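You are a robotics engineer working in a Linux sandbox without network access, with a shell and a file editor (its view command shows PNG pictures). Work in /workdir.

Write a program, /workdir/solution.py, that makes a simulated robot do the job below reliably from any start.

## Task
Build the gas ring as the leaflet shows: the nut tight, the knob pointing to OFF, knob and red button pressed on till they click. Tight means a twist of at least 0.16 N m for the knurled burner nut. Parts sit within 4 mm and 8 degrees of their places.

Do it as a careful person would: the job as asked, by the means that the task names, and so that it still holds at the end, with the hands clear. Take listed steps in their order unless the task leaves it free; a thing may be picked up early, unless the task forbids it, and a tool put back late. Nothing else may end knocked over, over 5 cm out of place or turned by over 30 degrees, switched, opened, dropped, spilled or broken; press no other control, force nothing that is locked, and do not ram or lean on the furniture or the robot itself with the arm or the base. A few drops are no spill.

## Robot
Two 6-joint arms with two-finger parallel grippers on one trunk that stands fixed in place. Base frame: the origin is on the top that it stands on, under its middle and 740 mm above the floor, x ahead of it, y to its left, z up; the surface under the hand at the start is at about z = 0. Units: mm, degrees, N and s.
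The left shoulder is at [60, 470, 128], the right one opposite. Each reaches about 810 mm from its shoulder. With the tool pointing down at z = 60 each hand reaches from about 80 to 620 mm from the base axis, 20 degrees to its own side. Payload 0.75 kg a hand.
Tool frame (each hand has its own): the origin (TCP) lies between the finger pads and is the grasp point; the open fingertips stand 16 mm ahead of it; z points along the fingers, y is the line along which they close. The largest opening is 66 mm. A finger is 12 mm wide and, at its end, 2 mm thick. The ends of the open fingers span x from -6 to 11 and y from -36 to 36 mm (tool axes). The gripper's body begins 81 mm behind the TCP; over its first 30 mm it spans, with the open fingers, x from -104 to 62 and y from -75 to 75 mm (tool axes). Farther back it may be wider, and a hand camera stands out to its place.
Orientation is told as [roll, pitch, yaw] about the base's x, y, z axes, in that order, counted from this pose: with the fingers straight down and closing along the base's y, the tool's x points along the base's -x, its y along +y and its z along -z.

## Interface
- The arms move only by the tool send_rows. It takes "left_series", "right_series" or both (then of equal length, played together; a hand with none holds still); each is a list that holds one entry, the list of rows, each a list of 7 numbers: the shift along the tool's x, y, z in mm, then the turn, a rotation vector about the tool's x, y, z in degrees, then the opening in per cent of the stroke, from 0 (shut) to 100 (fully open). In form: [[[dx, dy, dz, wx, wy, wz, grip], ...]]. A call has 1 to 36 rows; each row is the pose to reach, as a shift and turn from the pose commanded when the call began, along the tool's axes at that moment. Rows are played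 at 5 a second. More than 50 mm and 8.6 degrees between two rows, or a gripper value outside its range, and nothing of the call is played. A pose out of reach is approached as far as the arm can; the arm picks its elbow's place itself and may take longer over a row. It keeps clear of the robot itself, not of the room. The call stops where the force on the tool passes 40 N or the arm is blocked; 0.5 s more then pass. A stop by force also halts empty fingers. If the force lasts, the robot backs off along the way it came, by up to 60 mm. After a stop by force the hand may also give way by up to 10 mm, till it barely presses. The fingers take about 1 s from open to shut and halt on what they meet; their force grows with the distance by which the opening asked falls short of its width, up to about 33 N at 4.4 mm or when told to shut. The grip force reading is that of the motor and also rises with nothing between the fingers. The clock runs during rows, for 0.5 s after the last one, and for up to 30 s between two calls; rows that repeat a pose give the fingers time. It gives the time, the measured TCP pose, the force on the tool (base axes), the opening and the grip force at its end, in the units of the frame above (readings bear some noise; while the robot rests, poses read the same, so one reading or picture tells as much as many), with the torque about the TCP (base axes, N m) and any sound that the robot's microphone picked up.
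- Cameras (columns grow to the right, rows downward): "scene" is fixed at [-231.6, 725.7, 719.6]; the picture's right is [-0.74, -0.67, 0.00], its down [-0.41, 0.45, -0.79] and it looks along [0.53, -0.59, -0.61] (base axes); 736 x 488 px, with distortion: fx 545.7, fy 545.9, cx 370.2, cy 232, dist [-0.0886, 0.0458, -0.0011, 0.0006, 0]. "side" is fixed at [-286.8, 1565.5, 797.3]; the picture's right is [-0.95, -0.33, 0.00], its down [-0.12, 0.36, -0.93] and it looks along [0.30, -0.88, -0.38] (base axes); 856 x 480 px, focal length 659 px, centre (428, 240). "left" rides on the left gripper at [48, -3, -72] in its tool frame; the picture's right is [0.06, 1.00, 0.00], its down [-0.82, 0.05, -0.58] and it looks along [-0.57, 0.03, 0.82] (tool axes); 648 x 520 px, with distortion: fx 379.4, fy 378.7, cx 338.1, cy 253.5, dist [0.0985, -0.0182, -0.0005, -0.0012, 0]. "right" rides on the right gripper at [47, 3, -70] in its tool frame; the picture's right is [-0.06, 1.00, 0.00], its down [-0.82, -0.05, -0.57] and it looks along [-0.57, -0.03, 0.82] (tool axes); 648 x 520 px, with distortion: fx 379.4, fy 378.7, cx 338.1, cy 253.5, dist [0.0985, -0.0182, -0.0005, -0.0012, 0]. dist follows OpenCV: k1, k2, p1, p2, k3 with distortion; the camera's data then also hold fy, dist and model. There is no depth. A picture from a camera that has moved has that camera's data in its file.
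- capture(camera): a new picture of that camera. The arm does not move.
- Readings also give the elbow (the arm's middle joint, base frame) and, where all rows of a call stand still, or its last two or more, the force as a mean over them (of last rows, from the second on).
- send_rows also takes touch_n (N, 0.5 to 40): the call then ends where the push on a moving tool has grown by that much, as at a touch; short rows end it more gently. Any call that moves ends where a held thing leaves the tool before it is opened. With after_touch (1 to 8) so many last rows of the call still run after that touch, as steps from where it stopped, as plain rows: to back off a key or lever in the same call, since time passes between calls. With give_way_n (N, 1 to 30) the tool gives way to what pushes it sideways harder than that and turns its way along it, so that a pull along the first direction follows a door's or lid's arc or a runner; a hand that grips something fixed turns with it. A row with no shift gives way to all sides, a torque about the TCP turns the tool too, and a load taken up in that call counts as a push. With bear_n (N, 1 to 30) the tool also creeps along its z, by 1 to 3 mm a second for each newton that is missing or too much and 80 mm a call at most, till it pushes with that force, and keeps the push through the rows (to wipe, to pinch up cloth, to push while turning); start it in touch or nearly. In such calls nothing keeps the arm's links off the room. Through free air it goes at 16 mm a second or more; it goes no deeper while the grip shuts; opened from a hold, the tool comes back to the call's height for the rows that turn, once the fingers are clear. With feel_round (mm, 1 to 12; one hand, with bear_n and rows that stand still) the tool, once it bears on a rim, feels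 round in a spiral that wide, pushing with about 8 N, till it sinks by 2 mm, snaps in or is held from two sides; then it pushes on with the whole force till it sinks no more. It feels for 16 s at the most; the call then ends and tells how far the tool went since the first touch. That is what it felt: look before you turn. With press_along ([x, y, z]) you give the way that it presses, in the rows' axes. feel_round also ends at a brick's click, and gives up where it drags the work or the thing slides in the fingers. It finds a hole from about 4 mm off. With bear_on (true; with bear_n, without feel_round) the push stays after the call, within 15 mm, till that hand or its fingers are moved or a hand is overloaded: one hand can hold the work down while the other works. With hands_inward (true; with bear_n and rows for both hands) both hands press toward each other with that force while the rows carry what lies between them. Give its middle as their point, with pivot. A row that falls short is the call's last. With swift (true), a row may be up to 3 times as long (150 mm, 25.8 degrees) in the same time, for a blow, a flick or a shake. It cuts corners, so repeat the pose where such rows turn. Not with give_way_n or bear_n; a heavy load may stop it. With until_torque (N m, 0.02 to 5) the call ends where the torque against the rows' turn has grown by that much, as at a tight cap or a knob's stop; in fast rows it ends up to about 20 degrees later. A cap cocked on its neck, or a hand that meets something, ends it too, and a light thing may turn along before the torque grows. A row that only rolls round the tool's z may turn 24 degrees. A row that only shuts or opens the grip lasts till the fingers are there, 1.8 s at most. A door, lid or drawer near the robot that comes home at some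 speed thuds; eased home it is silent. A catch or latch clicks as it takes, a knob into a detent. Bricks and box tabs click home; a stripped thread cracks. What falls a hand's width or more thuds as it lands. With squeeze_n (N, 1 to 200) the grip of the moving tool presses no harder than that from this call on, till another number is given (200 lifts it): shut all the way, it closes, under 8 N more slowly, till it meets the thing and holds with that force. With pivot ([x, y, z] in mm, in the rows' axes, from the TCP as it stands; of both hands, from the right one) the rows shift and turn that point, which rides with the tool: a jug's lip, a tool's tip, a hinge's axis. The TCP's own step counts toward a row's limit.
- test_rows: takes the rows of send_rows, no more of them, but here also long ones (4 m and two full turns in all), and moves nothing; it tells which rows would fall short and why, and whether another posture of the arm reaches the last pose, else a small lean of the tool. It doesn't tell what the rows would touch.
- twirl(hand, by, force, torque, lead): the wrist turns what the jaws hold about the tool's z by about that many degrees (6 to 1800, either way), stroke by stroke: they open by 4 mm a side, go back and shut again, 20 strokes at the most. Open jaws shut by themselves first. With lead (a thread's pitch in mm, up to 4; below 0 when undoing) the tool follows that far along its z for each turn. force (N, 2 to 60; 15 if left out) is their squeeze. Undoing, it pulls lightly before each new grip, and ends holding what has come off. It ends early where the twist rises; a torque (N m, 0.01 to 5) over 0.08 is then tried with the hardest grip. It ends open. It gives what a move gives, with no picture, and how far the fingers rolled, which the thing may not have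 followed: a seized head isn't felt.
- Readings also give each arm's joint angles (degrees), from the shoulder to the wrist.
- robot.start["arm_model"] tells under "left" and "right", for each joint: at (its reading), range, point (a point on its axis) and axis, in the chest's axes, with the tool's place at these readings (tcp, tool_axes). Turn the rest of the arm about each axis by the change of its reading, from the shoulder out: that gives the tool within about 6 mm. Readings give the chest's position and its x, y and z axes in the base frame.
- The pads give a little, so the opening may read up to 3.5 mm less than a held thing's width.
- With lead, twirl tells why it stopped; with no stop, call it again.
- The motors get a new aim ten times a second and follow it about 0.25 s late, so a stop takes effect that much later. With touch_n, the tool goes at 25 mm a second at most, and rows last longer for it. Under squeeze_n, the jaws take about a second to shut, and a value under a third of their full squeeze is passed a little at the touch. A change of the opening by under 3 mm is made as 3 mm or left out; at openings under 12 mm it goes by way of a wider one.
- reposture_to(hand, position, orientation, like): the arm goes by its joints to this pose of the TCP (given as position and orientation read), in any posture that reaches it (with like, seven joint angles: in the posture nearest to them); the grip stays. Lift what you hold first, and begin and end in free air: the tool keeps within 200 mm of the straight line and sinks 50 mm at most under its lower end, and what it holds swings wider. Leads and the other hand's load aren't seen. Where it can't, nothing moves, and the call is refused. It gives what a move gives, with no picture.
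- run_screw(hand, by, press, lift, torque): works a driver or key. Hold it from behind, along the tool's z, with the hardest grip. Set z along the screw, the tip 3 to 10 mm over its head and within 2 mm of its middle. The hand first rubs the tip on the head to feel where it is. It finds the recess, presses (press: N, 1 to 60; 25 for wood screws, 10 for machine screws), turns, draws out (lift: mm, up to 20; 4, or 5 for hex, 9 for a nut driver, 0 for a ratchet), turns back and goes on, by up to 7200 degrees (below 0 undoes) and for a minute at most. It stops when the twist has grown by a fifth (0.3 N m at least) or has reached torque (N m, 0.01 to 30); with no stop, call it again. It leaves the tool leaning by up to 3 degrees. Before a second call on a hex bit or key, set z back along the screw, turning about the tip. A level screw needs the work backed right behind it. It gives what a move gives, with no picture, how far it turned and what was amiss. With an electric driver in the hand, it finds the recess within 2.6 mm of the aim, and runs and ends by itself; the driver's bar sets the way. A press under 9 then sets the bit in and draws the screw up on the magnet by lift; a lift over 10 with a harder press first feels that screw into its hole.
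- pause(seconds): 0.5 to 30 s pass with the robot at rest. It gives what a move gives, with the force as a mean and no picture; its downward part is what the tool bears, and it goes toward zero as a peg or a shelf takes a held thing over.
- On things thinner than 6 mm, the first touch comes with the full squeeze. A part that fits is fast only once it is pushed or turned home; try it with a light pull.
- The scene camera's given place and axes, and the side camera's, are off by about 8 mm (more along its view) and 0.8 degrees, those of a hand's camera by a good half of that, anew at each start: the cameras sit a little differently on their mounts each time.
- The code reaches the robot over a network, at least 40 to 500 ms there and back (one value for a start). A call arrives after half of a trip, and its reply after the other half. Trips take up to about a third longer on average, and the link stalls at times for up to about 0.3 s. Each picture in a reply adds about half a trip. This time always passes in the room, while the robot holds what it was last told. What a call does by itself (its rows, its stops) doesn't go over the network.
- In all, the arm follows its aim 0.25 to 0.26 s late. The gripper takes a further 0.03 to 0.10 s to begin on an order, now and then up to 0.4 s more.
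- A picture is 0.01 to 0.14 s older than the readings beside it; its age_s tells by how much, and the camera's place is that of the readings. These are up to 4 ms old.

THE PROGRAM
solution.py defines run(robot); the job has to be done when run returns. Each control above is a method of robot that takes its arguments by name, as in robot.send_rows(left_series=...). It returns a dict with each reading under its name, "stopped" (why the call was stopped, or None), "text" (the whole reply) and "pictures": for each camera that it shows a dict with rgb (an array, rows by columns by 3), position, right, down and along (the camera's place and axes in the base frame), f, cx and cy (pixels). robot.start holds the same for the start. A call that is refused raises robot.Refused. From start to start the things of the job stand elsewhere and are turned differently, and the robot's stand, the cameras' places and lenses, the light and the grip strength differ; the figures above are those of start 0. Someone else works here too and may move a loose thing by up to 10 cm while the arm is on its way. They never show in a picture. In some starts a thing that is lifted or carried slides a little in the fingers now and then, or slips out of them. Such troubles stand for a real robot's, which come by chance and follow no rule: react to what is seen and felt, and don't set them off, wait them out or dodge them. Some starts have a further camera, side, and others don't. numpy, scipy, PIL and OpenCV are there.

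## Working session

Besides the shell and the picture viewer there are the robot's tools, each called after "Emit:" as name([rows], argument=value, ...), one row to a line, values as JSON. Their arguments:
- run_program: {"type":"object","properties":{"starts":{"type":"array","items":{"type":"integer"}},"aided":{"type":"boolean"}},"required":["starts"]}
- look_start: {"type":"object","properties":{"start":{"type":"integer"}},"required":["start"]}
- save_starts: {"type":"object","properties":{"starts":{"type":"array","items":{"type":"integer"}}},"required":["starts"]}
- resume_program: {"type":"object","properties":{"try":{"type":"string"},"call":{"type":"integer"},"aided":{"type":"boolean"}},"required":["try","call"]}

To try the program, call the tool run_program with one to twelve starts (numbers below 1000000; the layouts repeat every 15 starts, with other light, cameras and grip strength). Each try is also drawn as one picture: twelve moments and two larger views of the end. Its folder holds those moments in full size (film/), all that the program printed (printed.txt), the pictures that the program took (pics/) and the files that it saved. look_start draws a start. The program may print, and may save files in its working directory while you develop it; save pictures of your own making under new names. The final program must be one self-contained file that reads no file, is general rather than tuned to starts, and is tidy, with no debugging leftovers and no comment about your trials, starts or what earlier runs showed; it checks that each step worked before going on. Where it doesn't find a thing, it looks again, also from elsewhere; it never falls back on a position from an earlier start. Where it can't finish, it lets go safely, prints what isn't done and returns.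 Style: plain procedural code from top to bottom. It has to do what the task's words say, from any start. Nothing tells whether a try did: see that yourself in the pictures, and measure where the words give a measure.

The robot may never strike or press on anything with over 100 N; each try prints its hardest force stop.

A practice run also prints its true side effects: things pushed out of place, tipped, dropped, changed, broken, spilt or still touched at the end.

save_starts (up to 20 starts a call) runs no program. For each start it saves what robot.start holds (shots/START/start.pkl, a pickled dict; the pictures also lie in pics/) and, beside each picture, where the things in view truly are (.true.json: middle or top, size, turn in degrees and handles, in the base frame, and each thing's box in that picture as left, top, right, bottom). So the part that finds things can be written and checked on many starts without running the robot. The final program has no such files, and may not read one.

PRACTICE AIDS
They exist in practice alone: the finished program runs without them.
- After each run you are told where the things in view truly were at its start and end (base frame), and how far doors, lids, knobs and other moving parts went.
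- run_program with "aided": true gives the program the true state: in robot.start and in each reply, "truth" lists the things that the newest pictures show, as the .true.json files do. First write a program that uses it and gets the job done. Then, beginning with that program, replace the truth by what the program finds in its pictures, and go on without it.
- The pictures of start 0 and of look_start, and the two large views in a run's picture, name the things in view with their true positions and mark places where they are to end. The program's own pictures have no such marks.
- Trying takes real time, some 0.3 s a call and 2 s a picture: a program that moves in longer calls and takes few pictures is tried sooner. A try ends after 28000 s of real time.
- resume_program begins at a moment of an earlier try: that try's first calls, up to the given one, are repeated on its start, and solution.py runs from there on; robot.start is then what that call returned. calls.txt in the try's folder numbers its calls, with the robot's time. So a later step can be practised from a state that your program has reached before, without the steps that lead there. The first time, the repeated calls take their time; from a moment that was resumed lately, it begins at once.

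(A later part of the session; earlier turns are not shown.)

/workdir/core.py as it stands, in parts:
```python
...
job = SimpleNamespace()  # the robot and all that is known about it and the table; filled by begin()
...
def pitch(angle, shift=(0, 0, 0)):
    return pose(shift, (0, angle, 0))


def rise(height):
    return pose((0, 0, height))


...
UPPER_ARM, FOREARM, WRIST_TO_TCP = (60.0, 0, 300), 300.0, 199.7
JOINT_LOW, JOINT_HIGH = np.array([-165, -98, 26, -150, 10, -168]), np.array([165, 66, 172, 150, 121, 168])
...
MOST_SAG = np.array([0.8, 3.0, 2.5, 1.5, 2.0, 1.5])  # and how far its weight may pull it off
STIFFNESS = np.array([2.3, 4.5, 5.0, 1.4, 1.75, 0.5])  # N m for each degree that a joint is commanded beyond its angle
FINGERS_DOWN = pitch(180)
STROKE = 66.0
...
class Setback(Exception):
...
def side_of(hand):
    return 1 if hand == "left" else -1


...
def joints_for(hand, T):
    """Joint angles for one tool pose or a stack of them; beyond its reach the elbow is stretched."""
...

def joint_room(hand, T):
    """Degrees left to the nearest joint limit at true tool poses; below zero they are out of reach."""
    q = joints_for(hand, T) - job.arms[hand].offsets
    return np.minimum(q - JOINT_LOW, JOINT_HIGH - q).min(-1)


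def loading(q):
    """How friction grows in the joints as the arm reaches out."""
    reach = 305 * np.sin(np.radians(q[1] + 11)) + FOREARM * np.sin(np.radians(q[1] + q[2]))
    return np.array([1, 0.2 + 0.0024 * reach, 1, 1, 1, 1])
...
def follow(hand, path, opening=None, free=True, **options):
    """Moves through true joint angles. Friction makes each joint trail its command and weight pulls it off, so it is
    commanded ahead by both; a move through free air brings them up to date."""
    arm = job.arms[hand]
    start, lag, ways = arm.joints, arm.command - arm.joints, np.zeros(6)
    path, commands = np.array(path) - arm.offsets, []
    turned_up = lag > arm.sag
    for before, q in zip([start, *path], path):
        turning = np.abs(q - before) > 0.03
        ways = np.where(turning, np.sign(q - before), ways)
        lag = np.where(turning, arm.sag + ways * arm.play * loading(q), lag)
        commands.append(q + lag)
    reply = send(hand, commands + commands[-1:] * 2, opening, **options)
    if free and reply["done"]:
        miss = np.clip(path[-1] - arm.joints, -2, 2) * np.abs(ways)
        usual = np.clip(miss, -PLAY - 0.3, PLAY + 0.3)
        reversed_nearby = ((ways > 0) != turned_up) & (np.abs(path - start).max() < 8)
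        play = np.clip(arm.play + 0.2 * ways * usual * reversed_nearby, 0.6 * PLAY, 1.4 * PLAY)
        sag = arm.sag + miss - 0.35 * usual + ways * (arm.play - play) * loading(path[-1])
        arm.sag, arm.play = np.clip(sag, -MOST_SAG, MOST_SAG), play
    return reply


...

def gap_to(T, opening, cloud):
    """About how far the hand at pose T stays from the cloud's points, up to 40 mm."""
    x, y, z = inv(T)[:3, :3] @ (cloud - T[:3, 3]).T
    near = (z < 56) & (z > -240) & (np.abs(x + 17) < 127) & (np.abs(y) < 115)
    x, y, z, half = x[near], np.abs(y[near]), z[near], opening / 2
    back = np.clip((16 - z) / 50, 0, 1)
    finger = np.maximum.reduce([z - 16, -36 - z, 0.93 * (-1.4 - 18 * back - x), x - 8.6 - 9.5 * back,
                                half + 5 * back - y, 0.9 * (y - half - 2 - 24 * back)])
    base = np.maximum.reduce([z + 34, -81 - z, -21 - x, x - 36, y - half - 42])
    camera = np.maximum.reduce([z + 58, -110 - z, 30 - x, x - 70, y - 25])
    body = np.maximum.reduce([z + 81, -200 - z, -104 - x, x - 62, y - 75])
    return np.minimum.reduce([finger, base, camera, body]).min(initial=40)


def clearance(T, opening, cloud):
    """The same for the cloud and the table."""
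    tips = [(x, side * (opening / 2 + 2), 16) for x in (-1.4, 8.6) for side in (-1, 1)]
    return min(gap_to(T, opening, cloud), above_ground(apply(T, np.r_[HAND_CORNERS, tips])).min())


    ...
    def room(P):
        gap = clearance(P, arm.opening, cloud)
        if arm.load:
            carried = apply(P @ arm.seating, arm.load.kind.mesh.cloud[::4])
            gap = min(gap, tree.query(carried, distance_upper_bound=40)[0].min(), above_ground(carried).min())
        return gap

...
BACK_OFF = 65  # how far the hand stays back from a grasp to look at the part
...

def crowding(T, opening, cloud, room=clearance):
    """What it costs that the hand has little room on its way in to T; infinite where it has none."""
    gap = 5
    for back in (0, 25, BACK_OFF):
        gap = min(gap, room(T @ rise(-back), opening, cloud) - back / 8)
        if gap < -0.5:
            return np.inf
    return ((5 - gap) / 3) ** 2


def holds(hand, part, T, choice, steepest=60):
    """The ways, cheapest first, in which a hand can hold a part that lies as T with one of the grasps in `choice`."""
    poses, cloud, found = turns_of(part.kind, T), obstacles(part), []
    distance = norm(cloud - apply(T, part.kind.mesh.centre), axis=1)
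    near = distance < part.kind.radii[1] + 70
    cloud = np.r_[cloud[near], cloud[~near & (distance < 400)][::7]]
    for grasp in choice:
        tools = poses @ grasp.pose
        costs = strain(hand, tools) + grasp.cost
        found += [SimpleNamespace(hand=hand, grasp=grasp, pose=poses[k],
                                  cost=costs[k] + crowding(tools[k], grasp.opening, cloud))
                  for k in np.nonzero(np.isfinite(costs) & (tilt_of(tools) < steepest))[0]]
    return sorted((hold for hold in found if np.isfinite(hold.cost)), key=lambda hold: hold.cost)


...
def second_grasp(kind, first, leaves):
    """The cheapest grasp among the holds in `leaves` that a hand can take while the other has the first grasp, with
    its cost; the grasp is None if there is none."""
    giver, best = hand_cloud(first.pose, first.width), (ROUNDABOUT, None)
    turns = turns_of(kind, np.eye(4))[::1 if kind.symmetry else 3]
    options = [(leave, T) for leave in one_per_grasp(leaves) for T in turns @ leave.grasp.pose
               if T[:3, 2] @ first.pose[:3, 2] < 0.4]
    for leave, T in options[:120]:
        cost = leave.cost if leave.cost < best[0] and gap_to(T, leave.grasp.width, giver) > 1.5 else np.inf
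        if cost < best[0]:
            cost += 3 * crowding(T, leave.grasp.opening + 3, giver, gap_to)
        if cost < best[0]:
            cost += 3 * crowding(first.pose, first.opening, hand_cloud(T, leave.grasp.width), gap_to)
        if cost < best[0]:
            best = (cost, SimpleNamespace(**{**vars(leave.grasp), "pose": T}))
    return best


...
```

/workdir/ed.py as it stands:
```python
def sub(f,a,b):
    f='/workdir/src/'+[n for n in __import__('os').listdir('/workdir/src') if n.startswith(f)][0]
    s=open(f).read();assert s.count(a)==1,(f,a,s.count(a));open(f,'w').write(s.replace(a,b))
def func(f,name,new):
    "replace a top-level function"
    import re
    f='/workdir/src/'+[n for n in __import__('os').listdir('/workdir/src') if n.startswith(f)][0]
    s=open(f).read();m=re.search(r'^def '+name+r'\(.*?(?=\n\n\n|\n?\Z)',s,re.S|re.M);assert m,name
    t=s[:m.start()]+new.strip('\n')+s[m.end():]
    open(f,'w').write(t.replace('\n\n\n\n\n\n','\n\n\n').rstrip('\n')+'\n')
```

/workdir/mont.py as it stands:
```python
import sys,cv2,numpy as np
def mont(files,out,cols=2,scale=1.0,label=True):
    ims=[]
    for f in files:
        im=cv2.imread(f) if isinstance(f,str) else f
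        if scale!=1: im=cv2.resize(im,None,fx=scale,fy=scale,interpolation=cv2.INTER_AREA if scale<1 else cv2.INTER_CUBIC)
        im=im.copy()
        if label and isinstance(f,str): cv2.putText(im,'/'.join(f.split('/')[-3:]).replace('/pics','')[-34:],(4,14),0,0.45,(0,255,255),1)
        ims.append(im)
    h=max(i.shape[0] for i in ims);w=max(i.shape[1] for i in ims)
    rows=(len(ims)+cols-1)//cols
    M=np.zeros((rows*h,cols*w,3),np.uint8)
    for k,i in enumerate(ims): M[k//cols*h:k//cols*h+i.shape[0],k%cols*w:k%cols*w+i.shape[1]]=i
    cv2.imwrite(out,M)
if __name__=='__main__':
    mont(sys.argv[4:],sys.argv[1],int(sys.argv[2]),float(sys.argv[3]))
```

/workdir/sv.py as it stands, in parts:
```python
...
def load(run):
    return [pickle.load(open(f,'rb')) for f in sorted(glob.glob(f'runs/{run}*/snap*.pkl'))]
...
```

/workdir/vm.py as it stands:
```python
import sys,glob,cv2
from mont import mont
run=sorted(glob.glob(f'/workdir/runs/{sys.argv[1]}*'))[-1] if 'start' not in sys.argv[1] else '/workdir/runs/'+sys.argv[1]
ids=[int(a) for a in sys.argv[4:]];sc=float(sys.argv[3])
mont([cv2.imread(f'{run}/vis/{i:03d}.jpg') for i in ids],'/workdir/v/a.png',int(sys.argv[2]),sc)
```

```bash
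cd /workdir && cat src/a_*.py; cat full_dev.py drop_dev.py res.py final.py build.py lg.py ed.py
```

```text
# ---------------------------------------------------------------- the job

ATTEMPTS = 8  # for each part


def begin(robot):
    vars(job).clear()
    job.robot, job.stand, job.mat = robot, None, None
    job.parts, job.scenery, job.clicks = [], [], 0
    job.arms = {hand: SimpleNamespace(offsets=np.zeros(6), sag=np.zeros(6), play=PLAY, adrift=False, opening=STROKE,
                                      mount=None, tones=[], load=None) for hand in HANDS}
    take_readings(robot.start)
    for hand, arm in job.arms.items():
        arm.command = arm.joints
        look(hand)


def views_of(centre, distance, turns):
    """Pictures of a point from these sides, by the nearer empty hand if it can take them."""
    shots = []
    for hand, turn in itertools.product(sorted(HANDS, key=lambda hand: norm(centre - SHOULDER[hand])), turns):
        if len(shots) < len(turns) and not job.arms[hand].load and (shot := view(hand, centre, distance, turn, 30)):
            shots.append(shot)
    return shots


def inspect(part):
    """Measures a loose part from near by. Returns whether it is there."""
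    kind, centre, distance = part.kind, middle_of(part), 200 + 1.2 * part.kind.radii[1]
    shots = views_of(centre, distance, (35, -35))
    found = measure(kind, shots, centre, 30, part) if shots else None
    if shots and (not found or found.agreement < 0.68):
        centre = middle_of(found or part)
        shots = views_of(centre, distance, (-60, 0, 60)) or shots
        finds = [measure(kind, shots, centre, 30, part), measure_askew(kind, shots, centre, part)]
        note('usual or askew', *[f and f.score for f in finds])
        found = max(filter(None, finds), key=lambda found: found.score + 0.08 * (found is finds[0]), default=None)
    if found:
        part.pose = found.pose
        for s in shots: note('inspect' if s is shots[0] else None, part.kind.name, found.pose[:3, 3], 180 - tilt_of(found.pose), found.agreement, found.contrast, shot=s, mesh=part.kind.mesh, M=inv(camera_of(s)) @ found.pose, tag='inspect')
        tell(part)
    for s in shots * (not found): note('not found', part.kind.name, centre, shot=s)
    return bool(found)


def inspect_stand():
    """Measures the stand anew, in case it has been moved."""
    known, finds = job.stand, []
    shots = views_of(apply(known, (-40, 0, 45)), 310, (30, -30))
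    guesses = (slide_to_colours(shots, STAND, known @ yaw(angle), 100)[0] for angle in (0, 12, -12, 24, -24, 36, -36))
    for T in itertools.chain([known], guesses) if shots else []:
        follow_base(STAND, job.stand, T)
        x, agreement = fit_near_or_far([(shot, STAND, lambda x, M=inv(camera_of(shot)): M @ nudge(job.stand, x),
                                         screens_for(shot, None, STAND)) for shot in shots], [8, 8, 1, 0.3, 0.3, 5])
        finds.append((pooled(agreement), nudge(job.stand, x)))
        note('stand', pooled(agreement), step_between(known, finds[-1][1]))
        if pooled(agreement) > 0.62:
            break
    follow_base(STAND, job.stand, max([(0.5, known), *finds], key=lambda found: found[0])[1])


def searches(place):
    """Ever wider series of pictures in which to look for a part, beginning around its last place if it had one."""
    if place is not None:
        yield views_of(np.r_[place[:2], 20], 330, (45, 0, -45))
    for aside in (0, 40, -40):
        yield survey("left", aside) + survey("right", aside)


def seek(kind):
    """A loose part of this kind, newly measured; if none is known, or it is gone, it is searched for."""
    last = next((part for part in job.parts if part.kind is kind and part.seat is None), None)
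    if last and inspect(last):
        return last
    job.parts = [part for part in job.parts if part is not last]
    for shots in searches(middle_of(last) if last else None):
        known = [part for part in job.parts if part.kind is kind or part.seat is not None]
        for s in shots: note(None, shot=s, tag='search')
        for found in find_all(shots, [kind], known)[:3] if shots else []:
            if inspect(found) and distance_to(core_of(found), known, stand=False) > 3:
                job.parts = [found] + [part for part in job.parts if distance_to(core_of(found), [part], stand=False) > 3]
                return found
    raise Unfinished(f"no loose {kind.name} was found")


def sits(kind, miss):
    """Whether a part that is so far from its place sits in it, though it may have yet to be screwed or pressed."""
    return norm(miss[:2]) < 4 and -4 < miss[2] < 3.5 + kind.stop and norm(miss[3:5]) < 8 and abs(miss[5]) < 6


def put_in(part, hand, seat):
    """Puts the held part in its seat, lets go and makes sure that it sits."""
    kind, hand = part.kind, carry(hand, seat)
    clicks = job.clicks
    hands = insert(hand, seat)
    part.clicked = job.clicks > clicks
    let_go(hand)
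    part.pose = rise(kind.stop) @ nearest_turn(base_of(kind)[1] @ seat, part.pose, kind.symmetry)
    seen = sight(part, hands, [3] * 6, seat)
    if seen.agreement < 0.45 or not sits(kind, seen.miss):
        raise Setback(f"the {kind.name} is not seen to sit in its place")


def install(kind, seat):
    """Fills a seat, going on from wherever an earlier attempt has left the part."""
    hand = next((hand for hand in HANDS if job.arms[hand].load), None)
    part = job.arms[hand].load if hand else seek(kind)
    goal = nearest_turn(base_of(kind)[1] @ seat, part.pose, kind.symmetry)
    if hand or not sits(kind, step_between(goal, part.pose)):
        put_in(part, hand or pick(part, first_hold(part, goal)), seat)
    if kind is BURNER_NUT:
        tighten(part)
    if kind in PRESSED and not part.clicked:
        press_home(part)
    part.seat = seat


def free_hands(keep=False):
    """Backs the hands out of what they were doing; a held part is put down unless it is to be kept."""
    for hand, arm in job.arms.items():
        if arm.load:
            move(hand, rise(40) @ tool(hand), 6, free=False)
        elif arm.opening < STROKE:
            withdraw(hand, arm.width)
        if arm.load and not keep:
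            set_aside(hand)


def fill(kind, seat):
    for attempt in range(ATTEMPTS):
        try:
            free_hands(keep=attempt % 3 > 0)
            if attempt > 0:
                inspect_stand()
            return install(kind, seat)
        except Setback as trouble:
            print(f"Setback: {trouble}.")
    raise Unfinished(f"the {kind.name} could not be fitted")


def empty_seats():
    return [(kind, seat) for kind in KINDS for seat in kind.seats if not any(part.seat is seat for part in job.parts)]


def assemble():
    for kind, seat in empty_seats():
        fill(kind, seat)
        checkpoint(str(13 - len(empty_seats())))


def review():
    """Looks at the parts that lie open on the stand; one that has left its seat counts as loose again."""
    shots = [shot for hand in HANDS for turn in (25, -25) if (shot := view(hand, apply(job.stand, (-40, 0, 60)), 300, turn, 25))]
    for part in [part for part in job.parts if part.seat is not None and part.kind in KINDS[3:]]:
        def in_place(T):
            return sits(part.kind, step_between(nearest_turn(base_of(part.kind)[1] @ part.seat, T, part.kind.symmetry), T))
        seeing = best_shots(shots, middle_of(part))
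        found = fit_part(part.kind, seeing, part.pose, [2, 2, 1, 1.5, 1.5, 3], part) if seeing else None
        note('review', part.kind.name, *([found.agreement, step_between(part.pose, found.pose)] if found else []))
        if not (found and found.agreement > 0.55 and in_place(found.pose)) and not (inspect(part) and in_place(part.pose)):
            part.seat, part.clicked = None, False


def prepare():
    """Calibrates the cameras, maps the table and finds the parts."""
    for _ in range(3):
        try:
            shots = calibrate()
            map_table(shots)
            return take_stock(shots)
        except Setback as trouble:
            print(f"Setback: {trouble}.")
    raise Unfinished("the stand could not be measured")


def stand_back():
    """Leaves both hands empty, open and clear of the work."""
    for _ in range(3):
        try:
            free_hands()
            return all([go_home(hand) for hand in HANDS])
        except (Setback, Unfinished, job.robot.Refused) as trouble:
            print(f"Setback: {trouble}.")
    return False


def run(robot):
    begin(robot)
    try:
        prepare()
        checkpoint('0')
        assemble()
        review()
        assemble()
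    except (Setback, Unfinished, robot.Refused) as trouble:
        print(f"Stopped: {trouble}.")
    if not stand_back():
        print("Not done: the hands could not be taken back.")
    undone = [kind.name for kind, _ in empty_seats()]
    print(f"Not done: {', '.join(undone)}." if undone else "The gas ring is built.")
import sys,os; sys.path.insert(0,'/workdir')
from harness import *
import core
run=wrap(core.run,True)
import sys,os; sys.path.insert(0,'/workdir')
from harness import *
import core
_pick=core.pick;done=set();rng=np.random.default_rng()
def pick(part,hold):
    h=_pick(part,hold);n=len(core.empty_seats())
    if n not in done:
        done.add(n);a=job.arms[h];print('DROP',part.kind.name)
        d=rng.normal(size=3)*(2,2,0)@core.tool(h)[:3,:3];o=100*min(a.grasp.width+5,66)/66
        job.robot.send_rows(**{h+'_series':[[[*map(float,d*k),0,0,0,o] for k in (1,2,3,4,2,0)]]})
        core.grip(h,0)
    return h
core.pick=pick
_fill=core.fill
def fill(kind,seat):
    try:_fill(kind,seat)
    except core.Unfinished as e:
        print('Stopped:',e)
        if kind in core.KINDS[:2]: raise
        core.stand_back()
        p=next((p for p in job.parts if p.kind is kind and p.seat is None),None)
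        if p: p.seat=seat
core.fill=fill;core.ATTEMPTS=5;core.review=lambda:None
run=wrap(core.run,True)
"usage: python res.py RUN/ck_N nseats [extra code]  -> writes a resume script"
import sys
extra=sys.argv[3] if len(sys.argv)>3 else 'pass'
open('/workdir/solution.py','w').write(f'''import sys,os; sys.path.insert(0,'/workdir')
from harness import *
import core
def go(robot):
    restore(robot,'{sys.argv[1]}')
    {extra}
    try:
        for kind,seat in core.empty_seats()[:{sys.argv[2]}]: core.fill(kind,seat);core.checkpoint(str(13-len(core.empty_seats())))
    except core.Unfinished as e: print('Stopped:',e)
    core.stand_back()
run=wrap(go,True)
''')
"dev only: writes the self-contained program"
import re,subprocess,ast,sys
subprocess.run(['python','/workdir/build.py'])
out=[]
for l in open('/workdir/core.py').read().split('\n'):
    s=l.strip()
    if re.match(r'(note|where|tell|checkpoint)\(',s) or re.match(r'for .*: note\(',s): continue
    out.append(l.replace(', found=found)',')'))
t='\n'.join(out)
assert not re.search(r'\b(note|tell|checkpoint)\(|(?<!np\.)\bwhere\(',t)
tree=ast.parse(t)
names=[n.id for n in ast.walk(tree) if isinstance(n,ast.Name) and isinstance(n.ctx,ast.Load)]
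for n in tree.body:
    d=[n.name] if isinstance(n,(ast.FunctionDef,ast.ClassDef)) else [x.id for tt in n.targets for x in ast.walk(tt) if isinstance(x,ast.Name)] if isinstance(n,ast.Assign) else [a.asname or a.name for a in n.names] if isinstance(n,(ast.Import,ast.ImportFrom)) else []
    for k in d:
        if k not in names and k!='run': print('unused',k)
for f in ast.walk(tree):
    if isinstance(f,ast.FunctionDef):
        st={n.id for n in ast.walk(f) if isinstance(n,ast.Name) and isinstance(n.ctx,ast.Store)}|{a.arg for a in f.args.args}
        ld={n.id for n in ast.walk(f) if isinstance(n,ast.Name) and isinstance(n.ctx,ast.Load)}
        for k in st-ld-{'_'}: print('unused local',f.name,k)
open(sys.argv[1] if len(sys.argv)>1 else '/workdir/solution.py','w').write(t)
print(len(out),'lines; longest',max(map(len,out)))
import glob
open('/workdir/core.py','w').write('\n\n'.join(open(f).read() for f in sorted(glob.glob('/workdir/src/*.py'))))
"python lg.py RUN from_call to_call [full]"
import sys,re,glob
f=sorted(glob.glob(f'/workdir/runs/{sys.argv[1]}*'))[-1]+'/log.txt';a,b=int(sys.argv[2]),int(sys.argv[3]);c=0;mode=sys.argv[4] if len(sys.argv)>4 else ''
for l in open(f):
    m=re.match(r'\s*\[(\d+)',l)
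    if m:c=int(m[1])
    if not a<=c<=b:continue
    l=re.sub(r'( \| )?hardest press of base, trunk or arm so far: \d+ N( \| )?','',l)
    if re.fullmatch(r'\s*\[\d+ \w+\]\s*',l):continue
    if mode=='s':
        if l.startswith(('Setback','Stopped','checkpoint')):print(c,l.strip().replace('Setback: the ','').replace(' has slipped out of the fingers.',' slip').replace('checkpoint','ck')[:45],end=' | ')
    elif mode=='full' or not re.search(r'renewed|\] stand|\] over|pressed|held thing left',l): print(re.sub(r' +',' ',l.rstrip())[:200])
def sub(f,a,b):
    f='/workdir/src/'+[n for n in __import__('os').listdir('/workdir/src') if n.startswith(f)][0]
    s=open(f).read();assert s.count(a)==1,(f,a,s.count(a));open(f,'w').write(s.replace(a,b))
def func(f,name,new):
    "replace a top-level function"
    import re
    f='/workdir/src/'+[n for n in __import__('os').listdir('/workdir/src') if n.startswith(f)][0]
    s=open(f).read();m=re.search(r'^def '+name+r'\(.*?(?=\n\n\n|\n?\Z)',s,re.S|re.M);assert m,name
    t=s[:m.start()]+new.strip('\n')+s[m.end():]
    open(f,'w').write(t.replace('\n\n\n\n\n\n','\n\n\n').rstrip('\n')+'\n')
```

```bash
cd /workdir && cp -r src old/src_ctx8a && cat harness.py && python lg.py 038_start49 1708 1760 full | head -60; ls -la runs/038_start49 | head -40
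```

```text
"dev only: records what the program sees"
import pickle,time,sys,os,numpy as np,cv2,traceback
import core
from core import job
np.set_printoptions(precision=2,suppress=True,linewidth=200)
class Proxy:
    def __init__(s,robot):
        s.r=robot;s.start=robot.start;s.Refused=robot.Refused;s.calls=0;s.truth={};s.log=[];s.said=set();s.keep(robot.start)
    def keep(s,r):
        t=r.get('truth')
        if t:
            for th in (t if isinstance(t,list) else t.get('things',[])): s.truth.setdefault(th['name'],[]).append((s.calls,th))
    def __getattr__(s,n):
        def f(**kw):
            r=getattr(s.r,n)(**kw);s.calls+=1;s.keep(r)
            if n!='capture':
                known=('stops so far','clock','left_','right_','chest','left joints','right joints')
                ex=[l for l in r['text'].split('\n') if l.strip() and not l.startswith(known)]
                hp=[l for l in ex if l.startswith('hardest press')];ex=[l for l in ex if l not in s.said];s.said|=set(hp)
                if ex and n!='test_rows': print(f'   [{s.calls} {n}]',' | '.join(ex).replace('; the commanded pose is now the measured one','')[:400])
                s.log.append((s.calls,n,kw,{k:v for k,v in r.items() if k!='pictures'}))
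            else: s.last_capture=r
            return r
        return f
_look=core.look;SH=[]
def look(hand):
    shot=_look(hand);shot.n=len(SH);shot.call=job.robot.calls;r=job.robot.last_capture
    SH.append(dict(hand=hand,lens=shot.lens,joints=shot.joints,width=shot.width,call=shot.call,tag=getattr(job,'tag',''),truth=r.get('truth'),
        tone=np.median(job.arms[hand].tones or [(0.08,0.16,4.7)],axis=0),offsets=job.arms[hand].offsets,mount=job.arms[hand].mount,
        jpg=None,png=cv2.imencode('.png',r['pictures'][hand]['rgb'][...,::-1])[1]))
    return shot
core.look=look
def state(): return {k:v for k,v in vars(job).items() if k not in('robot','debug','shots')}
def finish():
    pickle.dump(dict(shots=SH,state=state(),log=job.robot.log,truth=job.robot.truth),open('rec.pkl','wb'))
def wrap(fn,quiet=False):
    def run(robot):
        t=time.process_time();out=sys.stdout
        if quiet: sys.stdout=open('log.txt','w',buffering=1)
        try: fn(Proxy(robot))
        except Exception: traceback.print_exc(file=sys.stdout);sys.stdout is out or traceback.print_exc(file=out)
        sys.stdout=out
        if quiet: print(' | '.join(l.strip() for l in open('log.txt') if l.startswith(('Setback','Stopped','Not done','The gas'))).replace('Setback: the ','').replace(' has slipped out of the fingers.',' slip')[:700])
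        print(*sorted(job.robot.said)[-1:],'cpu',round(time.process_time()-t),'calls',job.robot.calls,'shots',len(SH));finish()
    return run
def note(*a,shot=None,mesh=None,M=None,screens=(),tag=None,base=False):
    f=lambda v:(f'{v:.2f}' if isinstance(v,(float,np.floating)) else str(np.round(v,2 if np.abs(v).max(initial=0)<1.01 else 1)) if isinstance(v,np.ndarray) else str(v))
    if a[0] is not None: print(f'[{job.robot.calls}]'+(f'#{shot.n}' if shot else ''),' '.join(' '.join(map(f,a)).split()),flush=True)
    if shot is not None:
        os.makedirs('vis',exist_ok=True);p=f'vis/{shot.n:03d}.jpg'
        im=cv2.imread(p) if os.path.exists(p) else np.ascontiguousarray(shot.image[...,::-1])
        if mesh is not None:
            for x,y in core.visible_edges(shot,mesh,M,screens).pixels: cv2.circle(im,(int(x*16),int(y*16)),8,(255,0,255) if base else (0,255,255),-1,cv2.LINE_AA,4)
        if not base: cv2.putText(im,f'{shot.n} {tag or a[0]}',(3,515),0,0.5,(0,255,255),1)
        cv2.imwrite(p,im,[1,92])
def where(h,G,txt):
    a=job.arms[h];note(txt,core.step_between(G@a.seating,core.tool(h)@a.seating),'F',a.force,'w',a.width)
def tell(part):
    r=job.robot.last_capture.get('truth') or [];W=core.inv(job.mat@core.pose((-307,-20,-8)));c=core.apply(W@part.pose,part.kind.mesh.centre)
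    r=[t for t in r if t['name'].endswith(part.kind.name)]
    if r:
        t=min(r,key=lambda t:core.norm(c-t['centre']));print('      truth',*map(int,t['centre']),'yaw',t['yaw'],'tilt',t['tilt'],'| mine',np.round(c,1),round(core.bearing((W@part.pose)[:3,0]),1),round(180-core.tilt_of(part.pose),1))
core.note=note;core.where=where;core.tell=tell
def checkpoint(name):
    "state that a resumed try can load"
    s=state();s['parts']=[dict(vars(p),kind=p.kind.name,found=None) for p in job.parts]
    s['arms']={h:dict(vars(a),load=[p is a.load for p in job.parts].index(True) if a.load else None) for h,a in job.arms.items()}
    pickle.dump(s,open(f'ck_{name}.pkl','wb'));print('checkpoint',name,'call',job.robot.calls)
core.checkpoint=checkpoint
def restore(robot,path):
    s=pickle.load(open('/workdir/runs/'+path+'.pkl','rb'));vars(job).clear();vars(job).update(s);job.robot=robot;K={k.name:k for k in core.KINDS}
    job.parts=[core.SimpleNamespace(**dict(p,kind=K[p['kind']])) for p in s['parts']]
    job.arms={h:core.SimpleNamespace(**dict(a,load=None if a['load'] is None else job.parts[a['load']])) for h,a in s['arms'].items()}
    job.clicks=0
    for a in job.arms.values():
        if not hasattr(a,'sag'): a.sag=a.lags.mean(0);a.play=core.PLAY;a.adrift=True
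    core.take_readings(robot.pause(seconds=0.5))
    for p in job.parts:
        if p.seat is not None: p.seat=[t for t in p.kind.seats if np.allclose(t,p.seat)][0]
        vars(p).setdefault('refused',[]);vars(p).setdefault('clicked',False)
def true_parts():
    W=lambda p:core.apply(job.mat@core.pose((-307,-20,-8)),p);T={}
    for n,l in job.robot.truth.items():
        for c,t in l:
            if n.endswith(('head','support')): T[(n,tuple(t['centre']))]=t
            else: T[n]=t
    return [(k,W(t['centre']),t) for k in core.KINDS for t in T.values() if t['name'].endswith(k.name)]
checkpoint 12 call 1708
[1717]#341 inspect button [165.6 169.9 8.6] 1.02 0.96 0.93
 truth 165 170 18 yaw -35.0 tilt 0 | mine [164.2 171. 17.9] -0.3 1.0
[1717] plan 20 left 0.00 1.02
[1721]#343 before grip [-0.17 -0.17 0.26 -0.36 0.24 -0.04] 0.92 0.97
[1730]#344 before grip [-0.57 0.26 0.66 -0.09 -0.4 0.12] 0.96 0.97
[1738] grip 66.00 [-5.7 -1. -0.4 -0.3 1.9 -2.1]
Setback: the fingers have not closed on the button.
[1748] stand 0.76 [-0.24 0.52 -0.13 0.18 0.03 -0.15]
[1754]#347 inspect button [165.7 169.8 8.3] 1.05 0.96 0.94
 truth 165 170 18 yaw -35.0 tilt 0 | mine [164.3 170.8 17.6] 0.7 1.1
[1754] plan 20 left 0.00 1.05
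[1758]#349 before grip [-0.26 0.11 0.51 -0.48 0.15 -0.01] 0.95 0.97
total 180628
drwxr-xr-x  5 agent agent      4096 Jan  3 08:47 .
drwxr-xr-x 67 agent agent      4096 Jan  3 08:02 ..
-rw-r--r--  1 agent agent     42840 Jan  1  1970 calls.txt
-rw-r--r--  1 agent agent    254324 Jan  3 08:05 ck_0.pkl
-rw-r--r--  1 agent agent    255650 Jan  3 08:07 ck_1.pkl
-rw-r--r--  1 agent agent    268144 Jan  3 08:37 ck_10.pkl
-rw-r--r--  1 agent agent    269113 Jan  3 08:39 ck_11.pkl
-rw-r--r--  1 agent agent    270265 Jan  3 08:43 ck_12.pkl
-rw-r--r--  1 agent agent    272506 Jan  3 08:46 ck_13.pkl
-rw-r--r--  1 agent agent    256941 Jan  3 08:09 ck_2.pkl
-rw-r--r--  1 agent agent    258164 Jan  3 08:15 ck_3.pkl
-rw-r--r--  1 agent agent    259093 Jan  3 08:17 ck_4.pkl
-rw-r--r--  1 agent agent    260134 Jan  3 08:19 ck_5.pkl
-rw-r--r--  1 agent agent    260797 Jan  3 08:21 ck_6.pkl
-rw-r--r--  1 agent agent    262552 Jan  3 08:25 ck_7.pkl
-rw-r--r--  1 agent agent    265042 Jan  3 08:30 ck_8.pkl
-rw-r--r--  1 agent agent    267172 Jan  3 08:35 ck_9.pkl
drwxr-xr-x  2 agent agent      4096 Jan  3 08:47 film
-rw-r--r--  1 agent agent   1465624 Jan  1  1970 film.png
-rw-r--r--  1 agent agent     85884 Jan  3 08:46 log.txt
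drwxr-xr-x  2 agent agent     36864 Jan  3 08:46 pics
-rw-r--r--  1 agent agent       730 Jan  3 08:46 printed.txt
-rw-r--r--  1 agent agent 179568818 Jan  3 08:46 rec.pkl
-rw-r--r--  1 agent agent       904 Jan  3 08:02 solution.py
drwxr-xr-x  2 agent agent     12288 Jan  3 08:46 vis
```

```bash
cd /workdir && sed -n 1712,1740p runs/038_start49/calls.txt | cut -c1-260
```

```text
1712 2707.3 s test_rows
1713 2711.4 s send_rows
1714 2711.5 s capture
1715 2711.8 s test_rows
1716 2715.6 s send_rows
1717 2715.7 s capture
1718 2717.7 s test_rows
1719 2721.9 s send_rows
1720 2723.6 s send_rows
1721 2723.7 s capture
1722 2726.5 s send_rows
1723 2728.0 s send_rows
1724 2729.4 s send_rows
1725 2730.6 s send_rows
1726 2731.9 s send_rows
1727 2733.1 s send_rows
1728 2734.4 s send_rows
1729 2735.6 s send_rows
1730 2735.8 s capture
1731 2737.6 s send_rows
1732 2739.0 s send_rows
1733 2740.3 s send_rows
1734 2741.6 s send_rows
1735 2742.8 s send_rows
1736 2744.1 s send_rows
1737 2745.3 s send_rows
1738 2746.6 s send_rows
1739 2747.8 s send_rows
1740 2749.8 s send_rows
## ctx7: res.py writes resume scripts; final.py strips; press by fingertips with joint-space push (STIFFNESS); measure_askew for fallen parts; start 40 has a natural slip-out of support 1 (call 543 in 032_start40)
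```

```bash
cd /workdir && export OMP_NUM_THREADS=1 && cat > jl.py <<'EOF'
"python jl.py RUN from to hand : joint log"
import sys,pickle,glob,os
from harness import *
d=sorted(glob.glob(f'/workdir/runs/{sys.argv[1]}*'))[-1]
if not os.path.exists(d+'/log.pkl'):
    r=pickle.load(open(d+'/rec.pkl','rb'));pickle.dump([(c,n,kw,{k:v for k,v in o.items() if k!='truth'}) for c,n,kw,o in r['log']],open(d+'/log.pkl','wb'))
L=pickle.load(open(d+'/log.pkl','rb'));h=sys.argv[4]
for c,n,kw,o in L:
    if int(sys.argv[2])<=c<=int(sys.argv[3]) and h+'_position' in o:
        rows=kw.get(h+'_series',[[]])[0]
        print(c,n[:4],len(rows),np.round(rows[-1],1) if rows else '','p',o[h+'_position'],'q',o[h+'_joint angles'],'F',o[h+'_wrist_force'],'w',o[h+'_grip_width'],o['stopped'] or '')
EOF
python jl.py 038_start49 1719 1742 left
```

```text
1719 send 18 [-33.5   4.   48.   -9.5   7.2 -94.  100. ] p [169.5, 174.6, 100.4] q [68.0, -3.8, 0.0, 119.8, 3.0, 62.4, 53.9] F [-1.7, 3.7, -1.5] w 65.9 
1720 send 5 [  0.9  -5.    5.   -1.1  -0.7 -10.4 100. ] p [167.7, 169.4, 96.3] q [69.5, -2.4, 0.0, 119.0, 1.5, 62.2, 66.5] F [-1.2, 4.0, 0.1] w 65.9 
1722 send 10 [ 3.3  6.6 44.5 -1.2  0.8  0.2 48.9] p [165.9, 170.1, 55.9] q [69.4, 1.9, 0.0, 122.7, 2.4, 55.0, 65.5] F [0.4, -1.3, 1.4] w 32.0 
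1723 send 4 [ 0.3  0.6  5.3 -0.2  0.1  0.  48.9] p [165.0, 170.9, 51.0] q [69.6, 2.4, 0.0, 123.2, 2.1, 54.2, 65.8] F [1.0, -0.4, 2.2] w 32.0 
1724 send 3 [ 0.1  0.3  0.3 -0.1  0.   0.  48.9] p [165.0, 170.9, 51.0] q [69.6, 2.4, 0.0, 123.2, 2.1, 54.2, 65.8] F [-0.5, -0.8, 2.0] w 32.0 
1725 send 3 [ 0.   0.1  0.3 -0.   0.   0.  48.9] p [165.1, 170.7, 50.1] q [69.6, 2.6, 0.0, 123.2, 2.1, 54.1, 65.9] F [0.2, 0.0, 2.3] w 32.0 
1726 send 3 [-0.1 -0.3 -0.   0.1 -0.  -0.  48.9] p [165.1, 170.7, 50.1] q [69.6, 2.6, 0.0, 123.2, 2.1, 54.1, 65.9] F [1.0, -0.5, 2.3] w 32.0 
1727 send 3 [ 0.1  0.2  0.2  0.   0.   0.  48.9] p [165.0, 170.1, 49.5] q [69.7, 2.7, 0.0, 123.2, 2.1, 54.0, 65.9] F [1.6, 0.3, 1.9] w 32.0 
1728 send 3 [-0.6 -1.2 -7.7  1.4 -0.5 -0.  48.9] p [165.0, 171.7, 48.2] q [69.7, 2.7, 0.0, 123.5, 2.0, 53.7, 66.0] F [1.5, -4.6, -0.5] w 32.0 
1729 send 3 [-1.9 -4.7 -4.9  0.6 -0.2 -0.  48.9] p [164.8, 171.3, 49.4] q [69.7, 2.7, 0.0, 123.2, 2.0, 54.2, 66.0] F [0.7, 1.1, -3.7] w 32.0 
1731 send 5 [ 3.8  6.9 29.2 -1.8  0.3 -0.  48.9] p [164.0, 170.3, 33.2] q [70.0, 4.4, 0.0, 124.8, 1.8, 50.1, 66.5] F [0.6, -1.0, 3.5] w 32.0 
1732 send 4 [ 0.1 -0.   3.9  0.   0.   0.  48.9] p [163.2, 170.3, 28.4] q [70.2, 5.2, 0.0, 125.0, 1.7, 49.5, 66.8] F [0.7, 0.0, 2.9] w 32.0 
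1733 send 3 [-1.  -2.  -8.6  1.5 -0.5 -0.  48.9] p [163.1, 170.9, 27.5] q [70.2, 5.2, 0.0, 125.2, 1.7, 49.2, 66.7] F [1.5, -3.7, -1.9] w 32.0 
1734 send 3 [ 1.3  2.9  9.5 -1.7  0.6  0.  48.9] p [162.8, 171.4, 27.2] q [70.2, 5.2, 0.0, 125.3, 1.8, 49.2, 66.6] F [0.3, 0.5, 1.5] w 32.0 
1735 send 3 [ -3.1  -7.3 -13.9   2.3  -0.8  -0.1  48.9] p [163.1, 170.5, 29.0] q [70.1, 4.9, 0.0, 125.2, 1.9, 49.2, 66.3] F [-0.4, 0.4, -3.2] w 32.0 
1736 send 3 [ 1.3  3.   9.1 -1.7  0.6  0.  48.9] p [163.3, 170.1, 29.8] q [70.1, 4.9, 0.0, 125.0, 1.8, 49.6, 66.4] F [-0.2, 2.8, 0.7] w 32.0 
1737 send 3 [ 2.2  6.   3.3 -1.   0.3  0.  48.9] p [162.9, 171.0, 29.5] q [70.1, 4.9, 0.0, 125.0, 1.9, 49.8, 66.3] F [0.6, -0.8, 1.1] w 32.0 
1738 send 3 [-0.3 -0.9  0.2  0.3 -0.1  0.  48.9] p [162.5, 171.8, 28.3] q [70.1, 5.1, 0.0, 125.1, 1.9, 49.8, 66.3] F [0.4, -0.9, 2.5] w 32.0 
1739 send 3 [ 0.   0.   0.   0.   0.   0.  48.9] p [162.5, 171.8, 28.3] q [70.1, 5.1, 0.0, 125.1, 1.9, 49.8, 66.3] F [0.6, -0.7, 2.1] w 32.0 
1740 send 7 [ -4.1  -5.  -36.8   1.8  -0.9  -0.3  48.9] p [163.7, 171.9, 52.4] q [70.0, 2.1, 0.0, 123.2, 1.6, 54.6, 66.8] F [-0.1, -0.2, -3.3] w 32.0 
1741 send 5 [  2.6  -0.8 -39.8   0.7   2.    2.   48.9] p [162.2, 171.6, 92.0] q [69.0, -2.0, 0.0, 119.5, 3.7, 62.6, 63.0] F [-1.1, 0.2, -3.5] w 32.0 
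1742 send 3 [  0.  -0.   0.  -0.   0.  -0. 100.] p [162.1, 171.9, 92.4] q [69.0, -2.0, 0.0, 119.4, 3.7, 62.9, 63.0] F [-0.4, 0.1, -3.0] w 65.9 
```

```bash
cd /workdir && export OMP_NUM_THREADS=1 && python - <<'EOF'
from ed import *
sub('3','''FINGERS_DOWN = pitch(180)''','''ELBOW_ROOM, HEADROOM = 205, 550  # how far the elbow may swing out toward a side wall, and the wrist rise toward the shelf
FINGERS_DOWN = pitch(180)''')
func('3','joint_room','''
def joint_room(hand, T):
    """Degrees left to the nearest limit of the joints or of the room at true tool poses; below zero they are out of reach."""
    q = joints_for(hand, T)
    outward = side_of(hand) * UPPER_ARM[2] * np.sin(np.radians(q[..., :2])).prod(-1)
    height, read = T[..., 2, 3] - T[..., 2, 2] * WRIST_TO_TCP, q - job.arms[hand].offsets
    return np.minimum(np.minimum(read - JOINT_LOW, JOINT_HIGH - read).min(-1),
                      np.minimum(ELBOW_ROOM - outward, HEADROOM - height) / 2)
''')
sub('3','''        arm.sag, arm.play = np.clip(sag, -MOST_SAG, MOST_SAG), play
''','''        arm.sag, arm.play = np.clip(sag, -MOST_SAG, MOST_SAG), play
        arm.adrift = arm.adrift or (np.abs(sag) > MOST_SAG).any()
''')
sub('5','''def gap_to(T, opening, cloud):
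    """About how far the hand at pose T stays from the cloud's points, up to 40 mm."""''','''def gap_to(T, opening, cloud, sweep=0):
    """About how far the hand at pose T stays from the cloud's points, up to 40 mm, while each finger closes by `sweep`."""''')
sub('5','half + 5 * back - y,','half - sweep + 5 * back - y,')
sub('5','def clearance(T, opening, cloud):','def clearance(T, opening, cloud, sweep=0):')
sub('5','min(gap_to(T, opening, cloud), above','min(gap_to(T, opening, cloud, sweep), above')
func('8','crowding','''
def crowding(T, opening, width, cloud, room=clearance):
    """What it costs that the hand has little room to go in to T and close to a width; infinite where it has none."""
    gap = 5
    for back, sweep in [(0, (opening - width) / 2), (25, 0), (BACK_OFF, 0)]:
        gap = min(gap, room(T @ rise(-back), opening, cloud, sweep) - back / 8)
        if gap < -0.5:
            return np.inf
    return ((5 - gap) / 3) ** 2
''')
sub('8','crowding(tools[k], grasp.opening, cloud)','crowding(tools[k], grasp.opening, grasp.width, cloud)')
sub('8','crowding(T, leave.grasp.opening + 3, giver, gap_to)','crowding(T, leave.grasp.opening + 3, leave.grasp.opening, giver, gap_to)')
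sub('8','crowding(first.pose, first.opening, hand_cloud','crowding(first.pose, first.opening, first.opening, hand_cloud')
EOF
python build.py; python lg.py 038_start49 1270 1340; python jl.py 038_start49 1290 1298 right; python vm.py 038_start49 3 0.8 262 263 264
```

```text
[1280]#261 inspect support [ 208.6 -420.1 4.9] 88.45 0.90 0.83
 truth 243 -442 5 yaw 176.0 tilt 90 | mine [ 242.4 -442.8 5.1] 176.3 88.5
[1287] plan inf right 15.76 1.68
[1291]#263 before grip [-0.3 1.1 -2.4 -0.2 -0.4 0.1] 0.85 0.84
[1294]#264 before grip [-0.17 -0.01 0.81 0.52 0.53 0.11] 0.82 0.84
 [1296 send_rows] stopped in row 4 (right hand): the force on the tool passed its limit at 46 N (the readings are from after the stop)
[1296] grip 66.00 [ 1.7 -0.1 7.5 0.2 -0.9 -0.1]
Setback: the fingers have not closed on the support.
[1318]#267 inspect support [ 208.8 -420. 4.5] 88.41 0.92 0.84
 truth 243 -442 5 yaw 176.0 tilt 90 | mine [ 242.5 -442.7 4.7] 176.3 88.4
[1325] plan inf right 15.93 1.74
[1329]#269 before grip [-0.4 0.2 -1.9 0.7 -1.1 -0.2] 0.76 0.83
[1332]#270 before grip [-1. -0.8 -1.3 0.2 -1.1 0.7] 0.83 0.85
 [1334 send_rows] stopped in row 3 (right hand): the force on the tool passed its limit at 62 N (the readings are from after the stop)
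[1334] grip 66.00 [ 2.8 0.5 8.5 0.3 -0.5 0.1]
Setback: the fingers have not closed on the support.
Stopped: the support could not be fitted
1290 send 2 [  0.   0.   0.  -0.  -0.  -0. 100.] p [263.3, -453.3, 82.7] q [4.8, -22.0, 0.0, 141.2, -0.2, 61.1, -79.8] F [-2.2, 0.4, -1.2] w 65.5 
1292 send 9 [ 0.9  4.3 42.5  0.1  0.5  0.2 37.9] p [264.3, -454.3, 43.1] q [4.8, -16.7, 0.0, 145.9, -0.5, 50.3, -79.7] F [-0.6, -1.4, 2.5] w 25.6 
1293 send 3 [-0.3  0.7  3.8  0.1  0.1  0.3 37.9] p [263.9, -453.5, 39.6] q [5.3, -16.4, 0.0, 146.5, -1.0, 49.1, -78.3] F [0.6, -0.9, 2.8] w 25.6 
1295 send 6 [ 1.   0.5 18.1 -0.7 -0.6 -0.4 37.9] p [263.6, -454.6, 25.0] q [4.3, -13.6, 0.0, 147.8, 0.0, 45.2, -80.3] F [-6.4, 0.9, 24.3] w 24.5 
1296 send 4 [ 0.   0.1  4.   0.   0.2  0.1 37.9] p [265.1, -454.7, 24.9] q [4.3, -13.7, 0.0, 147.8, 0.0, 44.8, -80.3] F [-2.7, -0.8, 13.9] w 26.6 stopped in row 4 (right hand): the force on the tool passed its limit at 46 N (the readings are from after the stop); the commanded pose is now the measured one
1297 send 3 [ 0.   0.   0.  -0.   0.  -0.  37.9] p [265.1, -454.6, 24.9] q [4.3, -13.7, 0.0, 147.8, 0.0, 44.8, -80.3] F [-3.1, 0.5, 13.2] w 26.6 
1298 send 7 [ -1.7  -5.  -31.1   1.5  -0.4  -0.1  37.9] p [266.6, -453.9, 51.3] q [4.3, -18.3, 0.0, 145.3, 0.1, 51.5, -80.4] F [0.6, 0.7, -4.0] w 25.6 
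```

View /workdir/v/a.png

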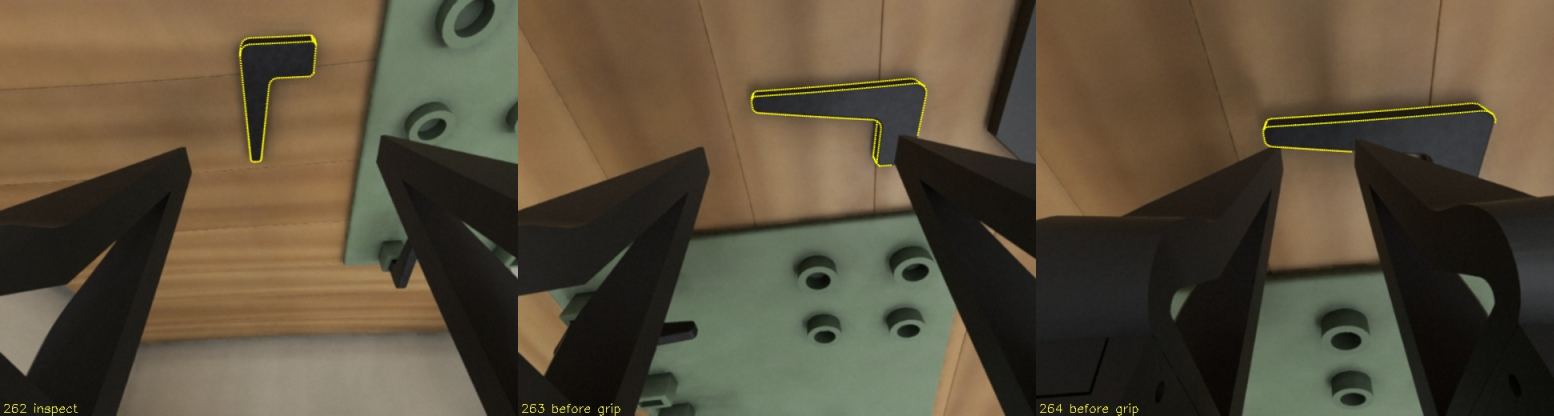

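```bash
cd /workdir && grep -n "button" runs/038_start54/log.txt | cut -c1-150 | head -12; grep -n -A1 "inspect button" runs/03[0-2]*_start22/log.txt runs/02*_start22/log.txt | cut -c1-170; ls runs/*/rec.pkl | tr '\n' ' '
```

```text
421:[1679]#363 inspect button [190. 283.8 7.3] 0.49 0.93 0.92
427:DROP button
428:Setback: the button has slipped out of the fingers.
430:[1709]#369 inspect button [212.3 273. 16. ] 90.31 0.88 0.92
481:Setback: the button does not go in.
536:Setback: the button does not go in.
539:[1940]#429 inspect button [ 299.6 -231.8 12.3] 2.21 0.86 0.91
585:Setback: the button does not go in.
626:Setback: the button cannot be lined up with its place.
627:Stopped: the button could not be fitted
runs/027_start22/log.txt:291:[917]#223 inspect button [142.4 248.9 9.6] 88.37 0.83 0.93
runs/027_start22/log.txt:292:[917]#224 inspect button [142.4 248.9 9.6] 88.37 0.83 0.93
runs/027_start22/log.txt-293-      truth 136 249 9 yaw 89.0 tilt 90 | mine [134.3 249.6   9.9] 177.9 88.4
runs/008_start2/rec.pkl runs/009_start1/rec.pkl runs/009_start10/rec.pkl runs/009_start14/rec.pkl runs/009_start18/rec.pkl runs/009_start29/rec.pkl runs/009_start42/rec.pkl runs/009_start5/rec.pkl runs/009_start8/rec.pkl runs/010_start2/rec.pkl runs/011_start2/rec.pkl runs/012_start2/rec.pkl runs/013_start2/rec.pkl runs/014_start2/rec.pkl runs/015_start2/rec.pkl runs/016_start2/rec.pkl runs/017_start2/rec.pkl runs/018_start2/rec.pkl runs/019_start2/rec.pkl runs/020_start2/rec.pkl runs/021_start2/rec.pkl runs/022_start2/rec.pkl runs/023_start2/rec.pkl runs/024_start2/rec.pkl runs/025_start2/rec.pkl runs/026_start2/rec.pkl runs/028_start20/rec.pkl runs/030_start40/rec.pkl runs/031_start38/rec.pkl runs/033_start43/rec.pkl runs/034_start43/rec.pkl runs/035_start43/rec.pkl runs/036_start40/rec.pkl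 runs/037_start40/rec.pkl runs/038_start45/rec.pkl runs/038_start46/rec.pkl runs/038_start49/rec.pkl runs/038_start54/rec.pkl grep: runs/03[0-2]*_start22/log.txt: No such file or directory
```

```bash
cd /workdir && sed -n 430,446p runs/038_start54/log.txt | cut -c1-170; cat vm.py; python vm.py 038_start54 3 0.7 369 370 372 373 374 375
```

```text
[1709]#369 inspect button [212.3 273. 16. ] 90.31 0.88 0.92
      truth 204 275 17 yaw -121.0 tilt 90 | mine [202.  275.9  15.9] 29.6 90.3
[1709] plan inf left 10.89 14.70
[1712]#371 before grip [-0.15 -0.59 0.35 0.29 0.45 0.48] 0.82 0.98
[1715]#372 before grip [ 0.2 -0.2 -1. 0. 0. 0.1] 0.73 0.97
[1718] grip 17.00 [ 0.63 -0.55 0.9 0.09 -0.15 0.26]
[1728] sight [373, 374] [ 0.9 0.5 -2. -0.1 -1. 0.2] [ 0.47 0.44 -0.87] [0.8 0.81] [114 72] miss
      truth 331 115 146 yaw -17.0 tilt 129 | mine [329.3 114.5 146.2] 69.7 51.2
[1731]#375 before grip [ 0.1 -1.6 1.8 -0.1 0.2 0.1] 0.76 0.85
[1734]#376 before grip [ 0.74 -0.86 0.46 0.15 0.45 0.66] 0.65 0.81
[1737] grip 16.90 [ 1.5 0.1 -0.1 0.1 -0.4 -0. ]
[1752] sight [377, 378] [ 0.2 -0.1 1.2 -0.1 -0.9 0. ] [ 0.18 -0.13 0.47] [-0.42 -0.49 -0.12 -0.1 -0.01 -0.01] [0.95 0.9 0.73 0.69] [ 94 31 206 52] miss [-1.5 0.5 37.3 1.2
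      truth 186 -33 89 yaw -79.0 tilt 179 | mine [184.8 -33.8  91.6] 30.2 1.5
[1755] sight [379, 380] [-0.26 -0.07 0.34 -0.14 0.92 -0. ] [0.52 0.28 0.14] [ 0.26 0.02 -0.3 -0.12 -0.05 -0.02] [0.88 0.9 0.68 0.73] [ 94 30 182 62] miss [ 0.2 -0.1 20.7 
      truth 188 -34 73 yaw -79.0 tilt 179 | mine [186.5 -34.2  74.7] 30.3 0.7
[1760] over [ 0.3 -0.1 12. 0. 0.1 -0. ] F [-0.4 0.3 7.1] w 16.80
[1761] mouth [ 0.6 0.5 11.9 0.8 -0. -0.1] F [-0.9 -5.4 21.3] w 16.80
import sys,glob,cv2
from mont import mont
run=sorted(glob.glob(f'/workdir/runs/{sys.argv[1]}*'))[-1] if 'start' not in sys.argv[1] else '/workdir/runs/'+sys.argv[1]
ids=[int(a) for a in sys.argv[4:]];sc=float(sys.argv[3])
mont([cv2.imread(f'{run}/vis/{i:03d}.jpg') for i in ids],'/workdir/v/a.png',int(sys.argv[2]),sc)
```

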